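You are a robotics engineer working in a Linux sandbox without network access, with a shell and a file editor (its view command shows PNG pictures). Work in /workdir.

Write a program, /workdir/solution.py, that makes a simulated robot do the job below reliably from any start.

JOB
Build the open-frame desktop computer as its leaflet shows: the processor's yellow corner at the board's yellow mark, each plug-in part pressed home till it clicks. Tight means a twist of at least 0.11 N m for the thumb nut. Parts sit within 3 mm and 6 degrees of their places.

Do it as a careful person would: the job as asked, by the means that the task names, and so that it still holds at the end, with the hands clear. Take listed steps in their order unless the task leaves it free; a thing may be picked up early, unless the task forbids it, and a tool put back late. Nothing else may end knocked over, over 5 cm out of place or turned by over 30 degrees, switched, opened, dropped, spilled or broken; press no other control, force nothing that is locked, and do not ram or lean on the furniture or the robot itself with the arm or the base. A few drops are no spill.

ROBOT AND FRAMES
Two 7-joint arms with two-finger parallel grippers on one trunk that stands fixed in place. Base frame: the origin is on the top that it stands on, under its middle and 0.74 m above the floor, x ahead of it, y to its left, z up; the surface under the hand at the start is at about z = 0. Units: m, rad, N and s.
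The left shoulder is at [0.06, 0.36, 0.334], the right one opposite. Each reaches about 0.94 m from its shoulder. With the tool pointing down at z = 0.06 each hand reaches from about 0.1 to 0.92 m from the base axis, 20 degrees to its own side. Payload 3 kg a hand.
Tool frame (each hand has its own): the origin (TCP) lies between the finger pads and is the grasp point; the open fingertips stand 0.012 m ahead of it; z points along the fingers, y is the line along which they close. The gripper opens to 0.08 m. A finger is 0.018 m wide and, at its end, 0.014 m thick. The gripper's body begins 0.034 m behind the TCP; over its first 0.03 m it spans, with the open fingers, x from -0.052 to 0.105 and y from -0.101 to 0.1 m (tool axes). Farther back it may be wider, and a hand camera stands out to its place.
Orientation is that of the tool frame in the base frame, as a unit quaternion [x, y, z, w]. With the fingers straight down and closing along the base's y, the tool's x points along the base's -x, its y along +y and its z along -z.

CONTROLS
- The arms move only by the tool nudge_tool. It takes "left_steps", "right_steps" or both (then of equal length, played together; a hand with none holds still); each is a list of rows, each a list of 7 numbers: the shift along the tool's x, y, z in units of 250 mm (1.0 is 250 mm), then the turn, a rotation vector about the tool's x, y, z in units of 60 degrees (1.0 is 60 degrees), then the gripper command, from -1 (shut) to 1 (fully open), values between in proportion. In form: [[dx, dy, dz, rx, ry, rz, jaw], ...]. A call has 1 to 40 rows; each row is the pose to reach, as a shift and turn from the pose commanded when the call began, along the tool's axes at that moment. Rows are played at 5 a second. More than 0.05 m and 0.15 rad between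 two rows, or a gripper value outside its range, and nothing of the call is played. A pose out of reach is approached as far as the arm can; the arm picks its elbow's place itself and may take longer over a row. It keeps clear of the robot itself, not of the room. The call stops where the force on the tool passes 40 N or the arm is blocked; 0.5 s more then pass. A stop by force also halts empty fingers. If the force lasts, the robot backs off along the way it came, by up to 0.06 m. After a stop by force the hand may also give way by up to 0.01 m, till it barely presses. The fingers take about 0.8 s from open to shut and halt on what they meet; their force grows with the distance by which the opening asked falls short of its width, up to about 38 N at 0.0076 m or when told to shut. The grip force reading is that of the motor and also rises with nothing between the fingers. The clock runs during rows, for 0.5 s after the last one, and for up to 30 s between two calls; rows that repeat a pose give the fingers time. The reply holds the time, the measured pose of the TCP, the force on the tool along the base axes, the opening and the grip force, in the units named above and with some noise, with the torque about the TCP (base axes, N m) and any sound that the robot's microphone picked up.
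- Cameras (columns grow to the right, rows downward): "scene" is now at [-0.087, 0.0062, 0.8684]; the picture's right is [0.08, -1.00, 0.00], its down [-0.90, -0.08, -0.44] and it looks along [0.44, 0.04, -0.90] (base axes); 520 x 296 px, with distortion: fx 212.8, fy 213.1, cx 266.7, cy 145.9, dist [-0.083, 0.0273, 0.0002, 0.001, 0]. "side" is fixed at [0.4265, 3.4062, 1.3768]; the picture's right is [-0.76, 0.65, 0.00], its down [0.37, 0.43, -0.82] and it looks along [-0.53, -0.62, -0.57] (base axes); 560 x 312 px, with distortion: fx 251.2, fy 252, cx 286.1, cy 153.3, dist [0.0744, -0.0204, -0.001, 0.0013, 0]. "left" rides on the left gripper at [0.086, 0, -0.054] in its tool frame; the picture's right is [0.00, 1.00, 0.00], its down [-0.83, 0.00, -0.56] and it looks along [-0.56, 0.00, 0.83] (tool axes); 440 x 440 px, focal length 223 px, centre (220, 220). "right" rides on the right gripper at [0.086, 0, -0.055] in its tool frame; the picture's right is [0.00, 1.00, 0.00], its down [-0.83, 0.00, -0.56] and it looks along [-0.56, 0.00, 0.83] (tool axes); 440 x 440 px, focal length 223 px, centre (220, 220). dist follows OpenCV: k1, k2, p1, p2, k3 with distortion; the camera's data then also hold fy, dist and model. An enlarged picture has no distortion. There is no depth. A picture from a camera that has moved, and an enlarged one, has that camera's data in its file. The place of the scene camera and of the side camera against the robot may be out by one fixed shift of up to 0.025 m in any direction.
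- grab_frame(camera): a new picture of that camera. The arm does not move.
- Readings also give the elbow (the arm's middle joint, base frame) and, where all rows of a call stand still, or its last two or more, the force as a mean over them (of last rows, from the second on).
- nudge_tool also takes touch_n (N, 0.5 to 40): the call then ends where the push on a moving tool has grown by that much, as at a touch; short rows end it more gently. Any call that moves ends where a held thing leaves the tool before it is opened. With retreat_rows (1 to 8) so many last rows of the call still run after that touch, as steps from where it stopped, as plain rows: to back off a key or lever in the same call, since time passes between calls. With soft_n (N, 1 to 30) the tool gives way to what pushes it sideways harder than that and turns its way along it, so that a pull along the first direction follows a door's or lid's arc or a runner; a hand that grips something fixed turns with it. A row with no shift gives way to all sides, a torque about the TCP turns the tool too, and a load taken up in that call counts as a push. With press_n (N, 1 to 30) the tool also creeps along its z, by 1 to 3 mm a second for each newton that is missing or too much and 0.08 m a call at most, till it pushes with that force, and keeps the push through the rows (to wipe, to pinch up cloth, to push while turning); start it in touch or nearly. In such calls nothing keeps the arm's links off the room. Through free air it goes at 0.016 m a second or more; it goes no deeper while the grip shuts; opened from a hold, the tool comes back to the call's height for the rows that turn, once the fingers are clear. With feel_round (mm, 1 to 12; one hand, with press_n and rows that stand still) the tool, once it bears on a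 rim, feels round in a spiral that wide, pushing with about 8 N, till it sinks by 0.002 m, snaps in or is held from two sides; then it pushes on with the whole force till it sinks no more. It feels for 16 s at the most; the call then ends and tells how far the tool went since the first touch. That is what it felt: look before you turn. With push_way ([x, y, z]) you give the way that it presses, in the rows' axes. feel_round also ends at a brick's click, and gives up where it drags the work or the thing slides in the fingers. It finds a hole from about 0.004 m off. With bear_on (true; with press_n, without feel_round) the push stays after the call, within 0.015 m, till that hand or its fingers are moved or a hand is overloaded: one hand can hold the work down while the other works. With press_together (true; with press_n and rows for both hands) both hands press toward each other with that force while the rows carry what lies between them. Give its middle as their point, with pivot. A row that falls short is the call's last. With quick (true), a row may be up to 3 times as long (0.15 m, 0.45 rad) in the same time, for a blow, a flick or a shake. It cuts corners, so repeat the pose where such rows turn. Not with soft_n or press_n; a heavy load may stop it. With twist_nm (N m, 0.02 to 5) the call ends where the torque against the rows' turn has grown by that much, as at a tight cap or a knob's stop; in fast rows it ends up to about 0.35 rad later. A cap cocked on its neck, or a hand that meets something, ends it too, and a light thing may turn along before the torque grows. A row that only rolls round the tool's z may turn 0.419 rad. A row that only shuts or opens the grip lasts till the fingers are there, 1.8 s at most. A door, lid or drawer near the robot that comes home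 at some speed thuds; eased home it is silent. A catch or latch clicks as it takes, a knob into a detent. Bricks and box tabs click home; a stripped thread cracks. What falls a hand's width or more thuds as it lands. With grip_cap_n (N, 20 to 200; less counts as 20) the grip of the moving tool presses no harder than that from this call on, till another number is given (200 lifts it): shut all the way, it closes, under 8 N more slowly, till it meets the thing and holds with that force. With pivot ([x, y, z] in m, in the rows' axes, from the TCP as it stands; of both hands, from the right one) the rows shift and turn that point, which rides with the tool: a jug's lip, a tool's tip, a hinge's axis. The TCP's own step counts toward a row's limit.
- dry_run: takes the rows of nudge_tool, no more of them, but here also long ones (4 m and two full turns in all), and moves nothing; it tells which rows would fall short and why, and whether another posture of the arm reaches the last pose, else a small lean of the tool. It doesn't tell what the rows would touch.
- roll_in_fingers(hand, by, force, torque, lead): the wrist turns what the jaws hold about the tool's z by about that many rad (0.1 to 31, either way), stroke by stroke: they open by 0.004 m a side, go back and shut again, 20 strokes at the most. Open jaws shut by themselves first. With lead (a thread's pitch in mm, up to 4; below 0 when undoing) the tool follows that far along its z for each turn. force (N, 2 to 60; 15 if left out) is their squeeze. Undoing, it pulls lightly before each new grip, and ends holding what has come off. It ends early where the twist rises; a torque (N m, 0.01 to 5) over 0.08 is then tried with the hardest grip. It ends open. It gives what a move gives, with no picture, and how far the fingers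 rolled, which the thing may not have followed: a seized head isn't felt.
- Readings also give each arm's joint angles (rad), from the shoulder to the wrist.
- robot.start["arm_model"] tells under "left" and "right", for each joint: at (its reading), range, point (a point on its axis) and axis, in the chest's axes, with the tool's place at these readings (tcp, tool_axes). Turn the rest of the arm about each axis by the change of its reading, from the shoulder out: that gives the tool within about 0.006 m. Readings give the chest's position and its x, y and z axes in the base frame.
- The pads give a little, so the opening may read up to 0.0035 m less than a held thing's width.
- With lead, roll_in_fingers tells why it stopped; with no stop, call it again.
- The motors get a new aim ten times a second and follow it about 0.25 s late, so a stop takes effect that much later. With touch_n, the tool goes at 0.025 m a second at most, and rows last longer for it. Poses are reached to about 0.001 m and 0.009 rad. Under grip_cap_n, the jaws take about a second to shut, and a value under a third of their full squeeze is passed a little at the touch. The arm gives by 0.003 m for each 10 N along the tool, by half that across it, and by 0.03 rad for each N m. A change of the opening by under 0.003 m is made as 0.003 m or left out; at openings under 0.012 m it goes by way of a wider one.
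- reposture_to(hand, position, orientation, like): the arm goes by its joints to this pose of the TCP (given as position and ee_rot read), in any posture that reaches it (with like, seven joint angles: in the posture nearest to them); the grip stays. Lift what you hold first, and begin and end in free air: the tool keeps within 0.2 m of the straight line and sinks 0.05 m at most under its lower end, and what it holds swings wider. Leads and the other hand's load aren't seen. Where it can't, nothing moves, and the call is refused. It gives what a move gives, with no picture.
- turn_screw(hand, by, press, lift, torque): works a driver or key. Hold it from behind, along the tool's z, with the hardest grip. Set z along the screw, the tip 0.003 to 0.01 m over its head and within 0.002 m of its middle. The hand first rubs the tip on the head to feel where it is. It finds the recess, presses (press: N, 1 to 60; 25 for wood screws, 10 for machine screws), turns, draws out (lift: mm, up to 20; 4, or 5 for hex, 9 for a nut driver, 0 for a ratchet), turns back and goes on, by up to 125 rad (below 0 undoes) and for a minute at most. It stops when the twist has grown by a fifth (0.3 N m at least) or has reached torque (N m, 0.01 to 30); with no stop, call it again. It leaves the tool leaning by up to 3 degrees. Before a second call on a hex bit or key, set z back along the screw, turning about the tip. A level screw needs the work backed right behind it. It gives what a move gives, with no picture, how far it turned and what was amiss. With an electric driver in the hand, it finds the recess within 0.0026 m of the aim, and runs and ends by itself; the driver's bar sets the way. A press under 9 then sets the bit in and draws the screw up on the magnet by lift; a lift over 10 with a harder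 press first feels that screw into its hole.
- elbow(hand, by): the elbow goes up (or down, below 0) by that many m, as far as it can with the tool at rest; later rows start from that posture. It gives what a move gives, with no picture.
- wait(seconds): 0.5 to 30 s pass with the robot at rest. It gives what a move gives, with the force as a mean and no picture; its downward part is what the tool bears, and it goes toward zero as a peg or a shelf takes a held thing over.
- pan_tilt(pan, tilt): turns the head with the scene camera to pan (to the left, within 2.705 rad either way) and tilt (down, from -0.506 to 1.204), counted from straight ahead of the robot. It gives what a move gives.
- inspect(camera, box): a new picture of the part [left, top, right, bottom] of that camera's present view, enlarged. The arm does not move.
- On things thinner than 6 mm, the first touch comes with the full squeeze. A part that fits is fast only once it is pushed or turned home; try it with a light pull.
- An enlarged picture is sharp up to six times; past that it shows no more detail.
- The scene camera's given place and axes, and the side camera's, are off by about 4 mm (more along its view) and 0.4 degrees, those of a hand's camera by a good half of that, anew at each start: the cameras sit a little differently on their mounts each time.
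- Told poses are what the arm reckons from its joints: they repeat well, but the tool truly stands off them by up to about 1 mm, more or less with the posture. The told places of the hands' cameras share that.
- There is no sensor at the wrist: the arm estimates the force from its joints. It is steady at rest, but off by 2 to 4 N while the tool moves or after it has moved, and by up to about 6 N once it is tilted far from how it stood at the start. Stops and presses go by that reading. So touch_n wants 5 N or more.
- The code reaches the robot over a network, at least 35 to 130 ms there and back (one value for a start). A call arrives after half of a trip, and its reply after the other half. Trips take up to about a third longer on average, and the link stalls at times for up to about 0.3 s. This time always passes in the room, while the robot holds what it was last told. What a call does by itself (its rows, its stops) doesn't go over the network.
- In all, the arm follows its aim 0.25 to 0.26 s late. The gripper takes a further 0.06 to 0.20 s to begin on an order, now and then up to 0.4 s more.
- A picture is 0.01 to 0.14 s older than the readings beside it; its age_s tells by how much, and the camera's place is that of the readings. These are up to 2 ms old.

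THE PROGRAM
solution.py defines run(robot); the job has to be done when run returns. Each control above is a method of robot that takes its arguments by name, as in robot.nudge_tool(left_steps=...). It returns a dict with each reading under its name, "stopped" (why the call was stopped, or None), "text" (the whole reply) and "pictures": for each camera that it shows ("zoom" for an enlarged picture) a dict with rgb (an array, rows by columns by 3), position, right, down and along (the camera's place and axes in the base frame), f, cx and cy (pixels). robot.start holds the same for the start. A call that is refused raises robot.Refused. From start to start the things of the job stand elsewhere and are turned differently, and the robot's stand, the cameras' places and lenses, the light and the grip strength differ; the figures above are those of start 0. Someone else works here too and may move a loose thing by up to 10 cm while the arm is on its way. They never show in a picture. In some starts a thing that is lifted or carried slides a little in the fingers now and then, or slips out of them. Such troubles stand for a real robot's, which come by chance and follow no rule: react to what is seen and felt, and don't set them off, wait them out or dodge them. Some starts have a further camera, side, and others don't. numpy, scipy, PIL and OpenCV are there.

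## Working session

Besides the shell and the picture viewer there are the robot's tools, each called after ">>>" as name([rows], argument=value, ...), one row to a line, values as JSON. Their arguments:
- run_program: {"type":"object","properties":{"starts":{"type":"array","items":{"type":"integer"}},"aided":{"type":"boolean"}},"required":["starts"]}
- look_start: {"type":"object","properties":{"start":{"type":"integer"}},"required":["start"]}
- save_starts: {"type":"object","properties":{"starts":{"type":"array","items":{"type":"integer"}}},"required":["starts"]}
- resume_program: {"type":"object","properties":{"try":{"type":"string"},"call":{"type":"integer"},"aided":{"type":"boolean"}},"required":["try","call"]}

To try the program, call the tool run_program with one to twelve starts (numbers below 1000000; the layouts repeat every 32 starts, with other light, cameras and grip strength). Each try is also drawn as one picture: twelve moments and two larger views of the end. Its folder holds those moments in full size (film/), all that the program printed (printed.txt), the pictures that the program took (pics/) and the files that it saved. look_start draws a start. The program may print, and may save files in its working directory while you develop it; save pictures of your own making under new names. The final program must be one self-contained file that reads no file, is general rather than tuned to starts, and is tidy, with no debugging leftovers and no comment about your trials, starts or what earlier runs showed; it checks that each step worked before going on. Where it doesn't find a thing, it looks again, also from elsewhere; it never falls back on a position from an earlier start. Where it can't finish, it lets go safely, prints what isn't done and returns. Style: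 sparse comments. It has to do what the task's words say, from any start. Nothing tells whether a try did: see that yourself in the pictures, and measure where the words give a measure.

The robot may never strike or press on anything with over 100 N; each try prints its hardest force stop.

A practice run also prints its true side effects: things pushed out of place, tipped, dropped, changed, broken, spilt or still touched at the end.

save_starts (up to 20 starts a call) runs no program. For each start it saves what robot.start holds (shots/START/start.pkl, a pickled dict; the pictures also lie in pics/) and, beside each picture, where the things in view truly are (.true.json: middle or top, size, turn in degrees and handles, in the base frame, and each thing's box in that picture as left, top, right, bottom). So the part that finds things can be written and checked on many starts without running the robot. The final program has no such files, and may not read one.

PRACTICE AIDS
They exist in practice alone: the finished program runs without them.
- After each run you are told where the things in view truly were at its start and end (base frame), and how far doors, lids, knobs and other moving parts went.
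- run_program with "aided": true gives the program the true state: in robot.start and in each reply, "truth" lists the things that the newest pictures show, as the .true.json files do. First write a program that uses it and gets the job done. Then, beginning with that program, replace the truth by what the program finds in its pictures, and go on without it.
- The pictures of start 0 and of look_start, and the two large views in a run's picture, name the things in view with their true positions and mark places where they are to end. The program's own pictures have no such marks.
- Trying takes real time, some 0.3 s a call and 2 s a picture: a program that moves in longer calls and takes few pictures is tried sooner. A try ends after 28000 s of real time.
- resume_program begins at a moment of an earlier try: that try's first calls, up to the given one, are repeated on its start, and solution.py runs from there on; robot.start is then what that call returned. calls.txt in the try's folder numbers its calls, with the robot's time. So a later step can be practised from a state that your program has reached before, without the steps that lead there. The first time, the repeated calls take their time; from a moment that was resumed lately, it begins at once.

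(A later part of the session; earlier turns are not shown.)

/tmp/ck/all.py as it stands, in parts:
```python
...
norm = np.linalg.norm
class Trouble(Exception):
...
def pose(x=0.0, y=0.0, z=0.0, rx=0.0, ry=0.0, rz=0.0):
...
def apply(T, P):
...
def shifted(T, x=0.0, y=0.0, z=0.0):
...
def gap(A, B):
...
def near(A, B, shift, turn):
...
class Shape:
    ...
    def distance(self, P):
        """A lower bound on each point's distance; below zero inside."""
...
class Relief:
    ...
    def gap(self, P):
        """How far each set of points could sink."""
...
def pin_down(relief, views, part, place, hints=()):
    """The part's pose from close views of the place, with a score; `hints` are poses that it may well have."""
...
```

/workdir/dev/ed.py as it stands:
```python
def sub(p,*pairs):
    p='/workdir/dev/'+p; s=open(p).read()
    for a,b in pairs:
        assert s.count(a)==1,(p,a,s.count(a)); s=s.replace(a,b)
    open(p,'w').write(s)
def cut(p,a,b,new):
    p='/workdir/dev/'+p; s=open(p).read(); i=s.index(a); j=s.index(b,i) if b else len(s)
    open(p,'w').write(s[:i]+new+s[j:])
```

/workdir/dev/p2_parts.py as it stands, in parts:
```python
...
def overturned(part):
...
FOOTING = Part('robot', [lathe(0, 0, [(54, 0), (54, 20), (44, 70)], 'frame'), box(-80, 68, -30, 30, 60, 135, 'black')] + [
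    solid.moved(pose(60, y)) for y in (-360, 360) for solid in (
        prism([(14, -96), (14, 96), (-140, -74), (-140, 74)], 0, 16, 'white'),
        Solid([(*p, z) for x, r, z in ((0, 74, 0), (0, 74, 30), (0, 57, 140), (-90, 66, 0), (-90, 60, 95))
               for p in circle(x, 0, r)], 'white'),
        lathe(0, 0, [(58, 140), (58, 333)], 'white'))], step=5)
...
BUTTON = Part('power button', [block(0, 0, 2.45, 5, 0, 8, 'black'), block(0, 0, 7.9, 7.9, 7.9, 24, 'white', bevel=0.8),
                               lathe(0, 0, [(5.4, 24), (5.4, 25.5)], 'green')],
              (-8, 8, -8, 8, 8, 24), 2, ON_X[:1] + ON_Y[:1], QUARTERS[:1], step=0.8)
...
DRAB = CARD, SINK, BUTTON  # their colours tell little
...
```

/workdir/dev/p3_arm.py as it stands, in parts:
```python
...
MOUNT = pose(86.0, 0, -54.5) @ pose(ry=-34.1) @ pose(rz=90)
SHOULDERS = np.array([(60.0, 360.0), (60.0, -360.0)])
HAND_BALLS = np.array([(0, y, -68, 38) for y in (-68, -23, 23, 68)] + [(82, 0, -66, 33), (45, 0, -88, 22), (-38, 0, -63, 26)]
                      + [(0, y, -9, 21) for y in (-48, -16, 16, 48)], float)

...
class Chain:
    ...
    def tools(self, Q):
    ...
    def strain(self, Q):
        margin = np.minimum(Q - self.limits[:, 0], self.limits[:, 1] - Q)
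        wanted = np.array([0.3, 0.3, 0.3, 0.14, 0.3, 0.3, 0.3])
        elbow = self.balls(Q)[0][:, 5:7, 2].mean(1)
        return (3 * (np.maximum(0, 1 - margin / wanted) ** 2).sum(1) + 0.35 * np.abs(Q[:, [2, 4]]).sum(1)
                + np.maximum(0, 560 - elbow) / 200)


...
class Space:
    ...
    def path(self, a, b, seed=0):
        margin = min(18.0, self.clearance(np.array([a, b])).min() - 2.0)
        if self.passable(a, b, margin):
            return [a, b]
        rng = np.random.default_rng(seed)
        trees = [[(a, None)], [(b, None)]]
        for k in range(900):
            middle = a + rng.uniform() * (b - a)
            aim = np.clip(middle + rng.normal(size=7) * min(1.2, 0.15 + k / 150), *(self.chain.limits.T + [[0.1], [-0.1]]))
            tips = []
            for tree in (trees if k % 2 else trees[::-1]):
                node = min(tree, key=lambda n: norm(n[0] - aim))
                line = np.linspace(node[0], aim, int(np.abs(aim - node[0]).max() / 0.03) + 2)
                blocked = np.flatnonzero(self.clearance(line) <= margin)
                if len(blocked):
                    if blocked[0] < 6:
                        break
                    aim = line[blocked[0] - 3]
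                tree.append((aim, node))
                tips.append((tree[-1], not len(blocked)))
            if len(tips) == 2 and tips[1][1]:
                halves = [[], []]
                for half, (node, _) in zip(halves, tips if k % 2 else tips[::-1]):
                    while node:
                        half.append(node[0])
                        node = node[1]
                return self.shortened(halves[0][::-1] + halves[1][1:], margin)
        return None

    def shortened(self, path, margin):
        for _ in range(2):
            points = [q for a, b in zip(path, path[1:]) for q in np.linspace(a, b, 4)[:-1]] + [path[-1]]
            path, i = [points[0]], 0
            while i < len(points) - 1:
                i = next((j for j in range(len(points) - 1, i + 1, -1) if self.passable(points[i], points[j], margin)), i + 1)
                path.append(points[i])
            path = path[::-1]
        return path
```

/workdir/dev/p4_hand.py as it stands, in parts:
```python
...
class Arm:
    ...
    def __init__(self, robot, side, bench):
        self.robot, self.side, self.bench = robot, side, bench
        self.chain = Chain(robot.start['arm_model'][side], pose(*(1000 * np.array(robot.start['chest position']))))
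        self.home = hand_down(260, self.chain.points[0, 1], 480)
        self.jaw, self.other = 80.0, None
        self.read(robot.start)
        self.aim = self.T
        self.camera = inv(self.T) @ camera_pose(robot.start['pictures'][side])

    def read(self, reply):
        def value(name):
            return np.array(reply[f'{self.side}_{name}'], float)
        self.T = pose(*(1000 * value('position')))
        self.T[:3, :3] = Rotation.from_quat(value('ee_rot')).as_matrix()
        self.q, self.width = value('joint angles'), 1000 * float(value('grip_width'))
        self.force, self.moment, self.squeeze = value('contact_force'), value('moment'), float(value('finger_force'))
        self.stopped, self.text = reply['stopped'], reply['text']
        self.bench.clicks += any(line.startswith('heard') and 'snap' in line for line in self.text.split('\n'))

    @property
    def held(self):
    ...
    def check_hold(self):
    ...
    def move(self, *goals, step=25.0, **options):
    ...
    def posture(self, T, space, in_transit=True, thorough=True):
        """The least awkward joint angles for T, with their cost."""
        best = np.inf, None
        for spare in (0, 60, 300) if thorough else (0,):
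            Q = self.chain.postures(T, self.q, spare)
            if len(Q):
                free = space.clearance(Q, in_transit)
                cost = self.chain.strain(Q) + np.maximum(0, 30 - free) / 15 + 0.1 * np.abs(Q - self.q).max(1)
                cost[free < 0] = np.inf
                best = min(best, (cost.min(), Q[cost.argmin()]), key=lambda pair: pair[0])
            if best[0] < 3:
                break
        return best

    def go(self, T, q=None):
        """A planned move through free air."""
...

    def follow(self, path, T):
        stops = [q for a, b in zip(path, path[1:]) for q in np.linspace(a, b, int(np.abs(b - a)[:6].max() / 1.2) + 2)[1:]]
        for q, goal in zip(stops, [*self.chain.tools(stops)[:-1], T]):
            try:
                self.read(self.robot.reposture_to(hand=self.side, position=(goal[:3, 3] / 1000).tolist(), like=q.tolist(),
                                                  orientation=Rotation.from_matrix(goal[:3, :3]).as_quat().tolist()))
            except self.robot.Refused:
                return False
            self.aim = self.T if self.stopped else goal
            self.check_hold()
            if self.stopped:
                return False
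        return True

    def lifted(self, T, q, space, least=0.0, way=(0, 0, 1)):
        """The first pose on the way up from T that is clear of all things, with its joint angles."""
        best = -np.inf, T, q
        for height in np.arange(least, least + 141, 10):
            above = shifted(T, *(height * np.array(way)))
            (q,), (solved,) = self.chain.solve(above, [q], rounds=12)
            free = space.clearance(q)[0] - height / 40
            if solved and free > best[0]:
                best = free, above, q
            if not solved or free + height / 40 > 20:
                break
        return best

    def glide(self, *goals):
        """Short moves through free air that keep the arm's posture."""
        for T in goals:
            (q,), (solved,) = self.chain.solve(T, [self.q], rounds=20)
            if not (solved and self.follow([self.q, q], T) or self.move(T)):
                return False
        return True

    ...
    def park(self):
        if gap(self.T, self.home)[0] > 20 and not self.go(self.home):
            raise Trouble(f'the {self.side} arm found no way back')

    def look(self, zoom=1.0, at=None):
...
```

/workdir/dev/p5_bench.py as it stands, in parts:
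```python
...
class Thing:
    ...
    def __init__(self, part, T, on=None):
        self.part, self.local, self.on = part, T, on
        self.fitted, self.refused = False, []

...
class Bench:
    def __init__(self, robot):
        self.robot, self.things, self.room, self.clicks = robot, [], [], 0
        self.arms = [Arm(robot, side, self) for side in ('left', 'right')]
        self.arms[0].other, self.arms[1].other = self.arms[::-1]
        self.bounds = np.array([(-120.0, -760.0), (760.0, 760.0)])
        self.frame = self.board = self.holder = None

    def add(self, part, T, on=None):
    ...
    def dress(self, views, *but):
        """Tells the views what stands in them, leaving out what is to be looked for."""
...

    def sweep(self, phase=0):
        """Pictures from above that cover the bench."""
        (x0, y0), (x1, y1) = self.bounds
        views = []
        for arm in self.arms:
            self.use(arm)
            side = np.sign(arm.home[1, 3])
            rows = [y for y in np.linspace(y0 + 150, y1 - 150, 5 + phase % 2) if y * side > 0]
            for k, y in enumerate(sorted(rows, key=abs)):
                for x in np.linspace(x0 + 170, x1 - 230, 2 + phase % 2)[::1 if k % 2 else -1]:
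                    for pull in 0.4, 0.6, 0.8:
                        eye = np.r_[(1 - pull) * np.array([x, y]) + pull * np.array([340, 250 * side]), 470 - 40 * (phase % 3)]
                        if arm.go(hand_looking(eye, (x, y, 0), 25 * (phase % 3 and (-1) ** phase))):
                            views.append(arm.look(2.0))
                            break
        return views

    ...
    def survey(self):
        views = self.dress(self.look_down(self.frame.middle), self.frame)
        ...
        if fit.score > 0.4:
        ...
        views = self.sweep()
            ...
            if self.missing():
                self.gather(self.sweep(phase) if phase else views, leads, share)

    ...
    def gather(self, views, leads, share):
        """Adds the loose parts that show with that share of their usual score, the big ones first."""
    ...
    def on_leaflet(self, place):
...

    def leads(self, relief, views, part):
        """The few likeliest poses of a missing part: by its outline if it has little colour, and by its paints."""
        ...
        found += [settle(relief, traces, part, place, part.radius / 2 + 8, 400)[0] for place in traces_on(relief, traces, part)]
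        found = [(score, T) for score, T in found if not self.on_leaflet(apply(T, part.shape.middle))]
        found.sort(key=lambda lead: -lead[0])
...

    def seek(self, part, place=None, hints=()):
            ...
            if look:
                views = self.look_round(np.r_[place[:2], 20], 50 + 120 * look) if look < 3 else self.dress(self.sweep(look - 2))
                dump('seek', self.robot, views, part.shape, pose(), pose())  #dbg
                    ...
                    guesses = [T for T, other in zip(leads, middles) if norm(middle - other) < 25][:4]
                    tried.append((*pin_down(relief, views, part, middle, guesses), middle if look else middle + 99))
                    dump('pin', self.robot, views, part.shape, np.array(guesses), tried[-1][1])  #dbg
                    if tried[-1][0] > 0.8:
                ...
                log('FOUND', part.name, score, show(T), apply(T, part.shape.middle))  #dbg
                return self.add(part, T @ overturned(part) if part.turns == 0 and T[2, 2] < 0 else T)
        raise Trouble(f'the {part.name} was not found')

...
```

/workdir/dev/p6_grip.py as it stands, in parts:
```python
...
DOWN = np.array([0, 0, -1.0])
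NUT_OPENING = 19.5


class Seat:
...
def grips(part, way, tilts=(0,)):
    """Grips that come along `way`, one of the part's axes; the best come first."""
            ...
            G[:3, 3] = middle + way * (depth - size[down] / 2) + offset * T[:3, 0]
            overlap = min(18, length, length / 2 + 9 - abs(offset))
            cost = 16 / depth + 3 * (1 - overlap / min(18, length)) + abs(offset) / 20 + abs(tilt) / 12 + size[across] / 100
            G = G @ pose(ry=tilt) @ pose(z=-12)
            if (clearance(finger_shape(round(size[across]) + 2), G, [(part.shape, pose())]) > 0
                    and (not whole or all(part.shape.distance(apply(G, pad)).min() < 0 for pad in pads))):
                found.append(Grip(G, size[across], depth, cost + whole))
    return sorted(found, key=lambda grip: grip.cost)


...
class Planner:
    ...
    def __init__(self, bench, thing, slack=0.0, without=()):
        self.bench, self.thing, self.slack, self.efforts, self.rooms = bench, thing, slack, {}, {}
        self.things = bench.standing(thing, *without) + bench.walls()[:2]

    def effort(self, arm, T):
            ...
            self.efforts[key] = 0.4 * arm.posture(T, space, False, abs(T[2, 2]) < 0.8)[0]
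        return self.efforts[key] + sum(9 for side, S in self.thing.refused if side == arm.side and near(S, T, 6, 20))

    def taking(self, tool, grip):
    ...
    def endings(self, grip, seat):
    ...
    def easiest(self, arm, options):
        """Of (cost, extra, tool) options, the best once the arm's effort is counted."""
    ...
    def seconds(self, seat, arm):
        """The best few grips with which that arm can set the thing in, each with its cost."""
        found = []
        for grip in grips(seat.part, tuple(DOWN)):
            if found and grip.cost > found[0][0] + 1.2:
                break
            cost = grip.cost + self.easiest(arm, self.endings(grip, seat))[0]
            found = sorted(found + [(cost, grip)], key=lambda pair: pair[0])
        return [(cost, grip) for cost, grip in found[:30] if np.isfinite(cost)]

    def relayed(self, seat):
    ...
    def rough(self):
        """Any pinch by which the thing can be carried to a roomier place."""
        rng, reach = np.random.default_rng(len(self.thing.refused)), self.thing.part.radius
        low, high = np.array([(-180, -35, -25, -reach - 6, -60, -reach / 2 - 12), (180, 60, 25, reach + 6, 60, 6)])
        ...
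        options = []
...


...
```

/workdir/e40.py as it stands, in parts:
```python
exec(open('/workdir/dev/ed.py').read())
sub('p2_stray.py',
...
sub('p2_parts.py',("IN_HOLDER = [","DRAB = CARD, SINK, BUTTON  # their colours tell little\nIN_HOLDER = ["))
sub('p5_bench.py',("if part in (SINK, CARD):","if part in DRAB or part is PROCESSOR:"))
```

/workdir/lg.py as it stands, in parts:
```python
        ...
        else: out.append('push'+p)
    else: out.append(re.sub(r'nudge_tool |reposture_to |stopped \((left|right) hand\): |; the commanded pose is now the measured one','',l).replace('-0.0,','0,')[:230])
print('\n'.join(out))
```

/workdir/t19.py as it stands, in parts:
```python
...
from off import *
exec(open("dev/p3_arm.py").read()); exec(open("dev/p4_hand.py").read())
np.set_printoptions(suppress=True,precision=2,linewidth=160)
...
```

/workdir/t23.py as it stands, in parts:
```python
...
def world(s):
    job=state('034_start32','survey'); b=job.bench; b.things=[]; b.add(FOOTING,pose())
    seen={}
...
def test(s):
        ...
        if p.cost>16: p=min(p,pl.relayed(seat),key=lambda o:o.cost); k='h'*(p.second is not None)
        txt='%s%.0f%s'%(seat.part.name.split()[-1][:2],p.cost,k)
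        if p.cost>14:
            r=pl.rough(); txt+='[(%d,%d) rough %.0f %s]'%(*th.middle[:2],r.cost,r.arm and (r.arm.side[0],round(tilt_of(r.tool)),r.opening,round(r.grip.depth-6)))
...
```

```bash
cd /workdir && awk '/^#1409 /,/^#1423 /' runs/036_start3/full.txt | grep -a "^#\|^right_position\|^right_contact\|^right_moment\|^right_ee\|heard\|^right_grip" | paste -s -d' ' | sed 's/ #/\n#/g; s/right_//g; s/nudge_tool//' | cut -c1-260; grep -a -B12 -A3 "heard: pop" runs/036_start3/log.txt | cut -c1-150; grep -a -c "heard: pop" runs/0*/log.txt | grep -v ":0"
```

```text
#1409  {'steps': ([0.0, 0.0, 0.02, -0.0, -0.0, 0.0, -1.0], 2), 'touch_n': 10}  position: [0.2777, 0.0467, 0.0592] ee_rot: [-0.666, 0.746, 0.003, 0.001] contact_force: [-1.4, -2.3, -0.8] moment: [0.31, 0.06, 0.04] grip_width: 0.019
#1410 nudge_tool {'steps': ([0.0, 0.0, 0.043, 0.0, 0.0, 0.0, -1.0], 6), 'touch_n': 7}  position: [0.278, 0.0476, 0.054] ee_rot: [-0.667, 0.745, 0.003, 0.002] contact_force: [0.4, 0.6, -1.0] moment: [0.36, 0.19, -0.04] grip_width: 0.019
#1411 nudge_tool {'steps': ([0.0, 0.0, 0.006, 0.0, 0.0, 0.0, -1.0], 2)}  position: [0.278, 0.0475, 0.054] ee_rot: [-0.667, 0.745, 0.002, 0.001] contact_force: [0.1, 0.8, 1.1] moment: [0.3, 0.19, -0.05] grip_width: 0.019
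#1412 nudge_tool {'steps': ([0.0, 0.0, 0.006, 0.0, 0.0, 0.0, -1.0], 2)}  position: [0.2782, 0.0478, 0.0521] ee_rot: [-0.666, 0.746, 0.004, 0.002] contact_force: [-0.8, 1.7, 0.9] moment: [0.26, 0.17, 0.05] grip_width: 0.019
#1413 nudge_tool {'steps': ([0.0, 0.0, 0.006, 0.0, 0.0, 0.0, -1.0], 2)}  position: [0.2783, 0.0478, 0.0519] ee_rot: [-0.666, 0.746, 0.004, 0.001] contact_force: [-1.7, 1.1, 3.3] moment: [0.25, 0.22, 0.05] grip_width: 0.019
#1414 nudge_tool {'steps': ([0.0, 0.0, 0.006, 0.0, 0.0, 0.0, -1.0], 2)}  position: [0.2783, 0.0478, 0.0518] ee_rot: [-0.666, 0.746, 0.004, 0.001] contact_force: [-2.9, -0.8, 9.1] moment: [0.2, 0.25, 0.05] grip_width: 0.019
#1415 nudge_tool {'steps': ([0.0, 0.0, 0.006, 0.0, 0.0, 0.0, -1.0], 2)}  position: [0.2783, 0.0478, 0.0517] ee_rot: [-0.666, 0.746, 0.004, 0.001] contact_force: [-3.4, -1.7, 11.7] moment: [0.2, 0.25, 0.05] grip_width: 0.019
#1416 nudge_tool {'steps': ([0.0, 0.0, 0.006, 0.0, 0.0, 0.0, -1.0], 2)}  position: [0.2783, 0.0478, 0.0517] ee_rot: [-0.666, 0.746, 0.004, 0.001] contact_force: [-3.8, -2.7, 14.4] moment: [0.19, 0.25, 0.07] grip_width: 0.019
#1417 nudge_tool {'steps': ([0.0, 0.0, 0.006, 0.0, 0.0, 0.0, -1.0], 2)}  position: [0.2782, 0.0479, 0.0514] ee_rot: [-0.666, 0.746, 0.005, 0.002] contact_force: [-4.6, -4.5, 19.4] moment: [0.18, 0.3, 0.09] grip_width: 0.019
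#1418 nudge_tool {'steps': ([0.0, 0.0, 0.006, 0.0, 0.0, 0.0, -1.0], 2)}  position: [0.2783, 0.0479, 0.0513] ee_rot: [-0.667, 0.745, 0.005, 0.002] contact_force: [-2.6, -5.6, 21.7] moment: [0.21, 0.33, 0.13] grip_width: 0.019
#1419 nudge_tool {'steps': ([0.0, 0.0, 0.006, 0.0, 0.0, 0.0, -1.0], 2)}  position: [0.278, 0.0481, 0.0507] ee_rot: [-0.667, 0.745, 0.004, 0.0] contact_force: [-2.6, -6.0, 26.6] moment: [0.0, 0.6, 0.08] grip_width: 0.019 heard: snap
#1420 nudge_tool {'steps': ([-0.0, -0.0, -0.041, 0.0, 0.0, 0.0, -1.0], 1)}  position: [0.2781, 0.0477, 0.0518] ee_rot: [-0.667, 0.745, 0.001, 0.001] contact_force: [1.3, -1.2, 3.5] moment: [0.34, 0.36, 0.04] grip_width: 0.019 heard: pop
#1421 nudge_tool {'steps': ([0.0, 0.0, 0.0, 0.0, 0.0, 0.0, -0.4], 1)}  position: [0.278, 0.0477, 0.052] ee_rot: [-0.667, 0.745, 0.001, 0.001] contact_force: [1.1, -3.0, -1.1] moment: [0.34, 0.37, 0.04] grip_width: 0.0241
#1422 nudge_tool {'steps': ([-0.0, -0.0, -0.12, 0.0, 0.0, 0.0, -0.4], 4)}  position: [0.2777, 0.0471, 0.0808] ee_rot: [-0.667, 0.745, 0.001, 0.001] contact_force: [-0.3, -1.1, -0.1] moment: [0.12, 0.25, -0.14] grip_width: 0.024
#1423 reposture_to {'hand': 'right', 'position': [0.27764756709653, 0.046892923485477606, 0.1007], 'like': [1.0274333578792887, 0.20281923862816886, 0.04850647387659915, 2.52992184186442, -0.02275537013452114, 0.40613468258524565, -0.3651324449806707], 'orient
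push 54.0 1.9 0.02
push 52.1 1.7 0.06
push 51.9 4.1 0.08
push 51.8 9.9 0.13
push 51.7 12.5 0.13
push 51.7 12.5 0
push 51.7 15.2 0
push 51.4 20.2 0
push 51.3 22.5 0
#1419 nudge_tool {} z 50.7 F -2.6,-6.0,26.6 Mz 0.08 w 19.0 heard: snap
push 50.7 27.4 0
pushed 1.3,-0.1,-0.8
#1420 nudge_tool {} z 51.8 F 1.3,-1.2,3.5 Mz 0.04 w 19.0 heard: pop
== checkpoint 10 call 1423 t 2639.4 real 2711
plan processor 9.33 left grip 0.0,0.0,13.7,180.0,0.0,-90.0 depth 2.8 open 49.0 436.9,288.6,13.7,180.0,0.0,165.5 None
  rivals [(np.float64(0.77), np.float64(0.33)), (np.float64(0.63), np.float64(0.49)), (np.float64(0.61), np.float64(0.43)), (np.float64(0.62), np.floa
runs/036_start3/log.txt:1
```

```bash
cd /workdir && cat > e41.py <<'EOF'
exec(open('/workdir/dev/ed.py').read())
# ---- p3
sub('p3_arm.py',
("SHOULDERS = np.array([(60.0, 360.0), (60.0, -360.0)])\n","SHOULDERS = np.array([(60.0, 360.0), (60.0, -360.0)])\nWRIST_BEND = 0.3  # rad; with a straighter wrist the robot may refuse to stop\n"),
("+ np.maximum(0, 560 - elbow) / 200)","+ np.maximum(0, 560 - elbow) / 200 + 3 * np.maximum(0, 1 - np.abs(Q[:, 5]) / WRIST_BEND))"),
("""                    aim = line[blocked[0] - 3]
""","""                    aim = line[blocked[0] - 3]
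                if abs(aim[5]) < WRIST_BEND:
                    break
"""),
("for q in np.linspace(a, b, 4)[:-1]] + [path[-1]]","for q in np.linspace(a, b, 4)[:-1]\n                      if abs(q[5]) > WRIST_BEND or (q == a).all()] + [path[-1]]"))
# ---- p4
sub('p4_hand.py',
("""        self.bench.clicks += any(line.startswith('heard') and 'snap' in line for line in self.text.split('\\n'))
""","""        heard = ' '.join(line for line in self.text.split('\\n') if line.startswith('heard'))
        self.bench.clicks += heard.count('snap') - heard.count('pop')

    @property
    def balked(self):
        \"\"\"The last move fell short, and not for a light touch.\"\"\"
        return any(words in self.text for words in ('out of reach', 'was blocked', 'passed its limit'))
"""),
("self.jaw, self.other = 80.0, None","self.jaw, self.other, self.attitude = 80.0, None, self.home"),
("cost = self.chain.strain(Q) + np.maximum(0, 30 - free) / 15 + 0.1 * np.abs(Q - self.q).max(1)",
 "cramped = np.maximum(0, 30 - free) / 15 + np.maximum(0, 15 - free) / 1.5\n                cost = self.chain.strain(Q) + cramped + 0.1 * np.abs(Q - self.q).max(1)"),
("if not (solved and self.follow([self.q, q], T) or self.move(T)):","if not (solved and self.follow([self.q, q], T) or self.move(T, touch_n=14)):"),
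("""        if gap(self.T, self.home)[0] > 20 and not self.go(self.home):
            raise Trouble(f'the {self.side} arm found no way back')
""","""        if gap(self.T, self.home)[0] > 20 and not any(self.go(shifted(self.home, x, 0, z)) for x, z in ((0, 0), (90, 20), (170, -60))):
            raise Trouble(f'the {self.side} arm found no way back')
"""))
cut('p4_hand.py',"    def follow(self, path, T):","    def lifted(",'''    def swing(self, q, T=None):
        """One move by the joints; tells whether the robot took it on."""
        T = self.chain.tools(q)[0] if T is None else T
        try:
            self.read(self.robot.reposture_to(hand=self.side, position=(T[:3, 3] / 1000).tolist(), like=q.tolist(),
                                              orientation=Rotation.from_matrix(T[:3, :3]).as_quat().tolist()))
        except self.robot.Refused:
            return False
        self.aim = self.T if self.stopped else T
        self.check_hold()
        return True

    def follow(self, path, T):
        for a, b in zip(path, path[1:]):
            line, count = np.linspace(a, b, 31)[1:-1], int(np.abs(b - a)[:6].max() / 1.2) + 1
            for even in np.linspace(a, b, count + 1)[1:-1]:
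                q = line[(norm(line - even, axis=1) + (np.abs(line[:, 5]) < WRIST_BEND)).argmin()]
                if self.swing(q) and self.stopped:
                    return False
            if not self.swing(b, T if b is path[-1] else None) or self.stopped:
                return False
        return True

''')
# ---- p5
sub('p5_bench.py',
("self.fitted, self.refused = False, []","self.fitted = self.doubtful = False"),
("self.robot, self.things, self.room, self.clicks = robot, [], [], 0\n","self.robot, self.things, self.room, self.clicks, self.sweeps = robot, [], [], 0, 0\n        self.refused, self.barren = [], []  # tool poses that came to nothing; places where a part only seemed to be\n"),
("""    def sweep(self, phase=0):
        \"\"\"Pictures from above that cover the bench.\"\"\"
        (x0, y0), (x1, y1) = self.bounds
        views = []
""","""    def sweep(self):
        \"\"\"Pictures from above that cover the bench, each time from other places.\"\"\"
        (x0, y0), (x1, y1) = self.bounds
        views, phase, self.sweeps = [], self.sweeps, self.sweeps + 1
"""),
("self.gather(self.sweep(phase) if phase else views, leads, share)","self.gather(self.sweep() if phase else views, leads, share)"),
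("self.dress(self.sweep(look - 2))","self.dress(self.sweep())"),
("found = [(score, T) for score, T in found if not self.on_leaflet(apply(T, part.shape.middle))]","found = [(score, T) for score, T in found if self.likely(part, T)]"),
("""    def leads(self, relief""","""    def likely(self, part, T):
        middle = apply(T, part.shape.middle)
        on_robot = part in DRAB and FOOTING.shape.distance(middle[None])[0] < 0.8 * part.shape.half.min() + 8 * (part is BUTTON)
        return not (on_robot or self.on_leaflet(middle) or any(norm(middle - place) < 15 for place in self.barren))

    def leads(self, relief"""),
("""                    tried.append((*pin_down(relief, views, part, middle, guesses), middle if look else middle + 99))
""","""                    score, T = pin_down(relief, views, part, middle, guesses)
                    tried.append((score and score * self.likely(part, T), T, middle if look else middle + 99))
"""),
("""                return self.add(part, T @ overturned(part) if part.turns == 0 and T[2, 2] < 0 else T)
""","""                thing = self.add(part, T @ overturned(part) if part.turns == 0 and T[2, 2] < 0 else T)
                thing.doubtful = score < 0.9
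                return thing
"""))
# ---- p6
sub('p6_grip.py',
("""            overlap = min(18, length, length / 2 + 9 - abs(offset))
            cost = 16 / depth + 3 * (1 - overlap / min(18, length)) + abs(offset) / 20 + abs(tilt) / 12 + size[across] / 100
            G = G @ pose(ry=tilt) @ pose(z=-12)
            if (clearance""","""            G = G @ pose(ry=tilt) @ pose(z=-12)
            overlap, under = min(1, (length / 2 + 9 - abs(offset)) / min(18, length)), apply(G, PAD_FACE)
            area = ((under > body[:, 0]) & (under < body[:, 1])).all(1).mean() * 18 * 22
            cost = (16 * min(18, length) / (area + 1) + 2 * (1 - overlap) + abs(offset) / 20 + abs(tilt) / 12
                    + size[across] / 100)
            if (cost < 16 and clearance"""),
("NUT_OPENING = 19.5\n","NUT_OPENING = 19.5\nPAD_FACE = np.array([(x, 0, z) for x in np.arange(-8.5, 9) for z in np.arange(-9.875, 12, 0.25)])\n"),
("""        return self.efforts[key] + sum(9 for side, S in self.thing.refused if side == arm.side and near(S, T, 6, 20))
""","""        return self.efforts[key] + self.refusals(arm, T)

    def refusals(self, arm, T):
        return sum(2 * near(S, T, 15, 181) + 7 * near(S, T, 6, 20) for other, S in self.bench.refused if other is arm)
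"""),
("np.random.default_rng(len(self.thing.refused))","np.random.default_rng(len(self.bench.refused))"),
("self.bench, self.thing, self.slack, self.efforts, self.rooms = bench, thing, slack, {}, {}\n","self.bench, self.thing, self.slack = bench, thing, slack\n        self.efforts, self.rooms, self.known_seconds = {}, {}, {}\n"),
("""        found = []
        for grip in grips(seat.part, tuple(DOWN)):
            if found and grip.cost > found[0][0] + 1.2:
                break
            cost = grip.cost + self.easiest(arm, self.endings(grip, seat))[0]
            found = sorted(found + [(cost, grip)], key=lambda pair: pair[0])
        return [(cost, grip) for cost, grip in found[:30] if np.isfinite(cost)]
""","""        if arm not in self.known_seconds:
            found = []
            for grip in grips(seat.part, tuple(DOWN)):
                if found and grip.cost > found[0][0] + 1.2:
                    break
                cost = grip.cost + self.easiest(arm, self.endings(grip, seat))[0]
                found = sorted(found + [(cost, grip)], key=lambda pair: pair[0])
            self.known_seconds[arm] = [(cost, grip) for cost, grip in found[:30] if np.isfinite(cost)]
        return self.known_seconds[arm]

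    def least(self, seat, *arms):
        \"\"\"What it costs to set the thing in with the best of these arms, wherever it is taken from.\"\"\"
        return min([cost for arm in arms for cost, _ in self.seconds(seat, arm)], default=np.inf)
"""))
EOF
python3 e41.py; sed -i "s/txt='%s%.0f%s'%(seat.part.name.split()\[-1\]\[:2\],p.cost,k)/le=pl.least(seat,*b.arms); txt='%s%.0f%s\/%.0f'%(seat.part.name.split()[-1][:2],p.cost,k,le)/; s/if p.cost>14:/if p.cost>le+6:/" t23.py
sed -i "s/    job=state('034_start32','survey'); b=job.bench;/    job=state('034_start32','survey'); b=job.bench; b.refused=[];/" t23.py; time OMP_NUM_THREADS=1 timeout 570 python3 t23.py 0 1 2 3 4 5 6 7
```

```text
0 sp3/2 sp3/2 sp3/2 sp3/2 bo3/1 nu6/5 nu6/5 nu5/3 nu4/3 dr7/6 pr10/8 st2/1 ca2/1 si2/2 fa3/2 mo4/3 mo10/9 bu9h/2[(282,-291) rough 1 ('l', 180, np.float64(24.9856068766803), 10)] mo3/2 ca7h/1  61s
1 sp3/2 sp3/2 sp3/2 sp8/2 bo2/1 nu7/6 nu6/5 nu5/3 nu4/3 dr7/6 pr12/8 ?boot ?wire si2/2 fa3/2 ?memo ?memo bu9h/2[(230,-214) rough 1 ('l', 180, np.float64(24.941201531126314), 11)] ?powe cainf/1[(452,-553) rough 4 ('r', 154, np.float64(75.88287702747215), 16)]  68s
2 sp3/2 sp3/2 spinf/2[(160,286) rough 3 ('l', 127, np.float64(20.99989795926512), 12)] sp4/2 bo2/1 nu7/5 nu8/5 nu5/3 nu4/3 dr7/6 pr10/9 ?boot ?wire si3/2 ?fan ?memo ?memo buinf/2[(138,-233) rough 2 ('l', 175, np.float64(24.91405912065175), 10)] ?powe ca7h/1  74s
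3 spinf/2[(170,395) rough 5 ('l', 146, np.float64(21.081425870315876), 8)] sp4/2 sp5/2 sp3/2 bo2/1 nu8/5 nu6/5 nuinf/3[(48,250) rough 11 ('r', 151, np.float64(80.0), 8)] nu4/3 dr7/6 pr10/8 st2/1 ca2/1 si2/2 fa3/2 mo4/4 mo10/9 bu17h/2[(120,15) rough 3 ('l', 145, np.float64(34.50960935562757), 12)] mo3/2 ca8h/1[(28,-186) rough 3 ('r', 179, np.float64(75.66247757362969), 11)]  104s
4 sp5/2 sp3/2 sp3/2 sp3/2 bo2/1 nu7/6 nu6/5 nu5/3 nu4/3 dr7/6 pr9/8 st2/1 ca2/1 si3/2 fa3/2 mo4/3 mo10/9 buinf/2[(232,-382) rough 3 ('r', 142, np.float64(34.841832424453074), 11)] mo3/2 ca7h/1  62s
5 sp3/2 sp3/2 sp3/2 sp3/2 bo2/1 nu7/6 nu6/5 nu7/3 nu4/3 dr14/6[(622,-239) rough 3 ('r', 146, np.float64(28.60501498708809), 11)] pr14/8 ?boot ?wire ?heat ?fan ?memo ?memo bu9h/2[(183,10) rough 2 ('l', 180, np.float64(25.193995397614007), 10)] ?powe ca7h/1  62s
6 sp3/2 sp3/2 sp3/2 sp3/2 bo2/1 nu7/6 nu6/5 nu6/3 nu4/3 dr7/6 pr11/8 ?boot ?wire ?heat ?fan ?memo ?memo bu13h/2[(377,-163) rough 2 ('l', 179, np.float64(34.69334166555794), 11)] ?powe ca7h/1  70s
7 sp5/2 sp5/2 sp3/2 sp5/2 bo2/1 nu8/6 nu6/5 nu5/3 nu4/3 dr7/6 pr9/9 ?boot ?wire si3/2 fa3/2 ?memo ?memo bu8h/2[(264,-365) rough 2 ('l', 179, np.float64(34.75758613788609), 18)] ?powe cainf/1[(394,-575) rough 17 ('r', 144, np.float64(80.0), 17)]  54s
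real	4m49.454s
user	7m20.731s
sys	1m51.507s
```

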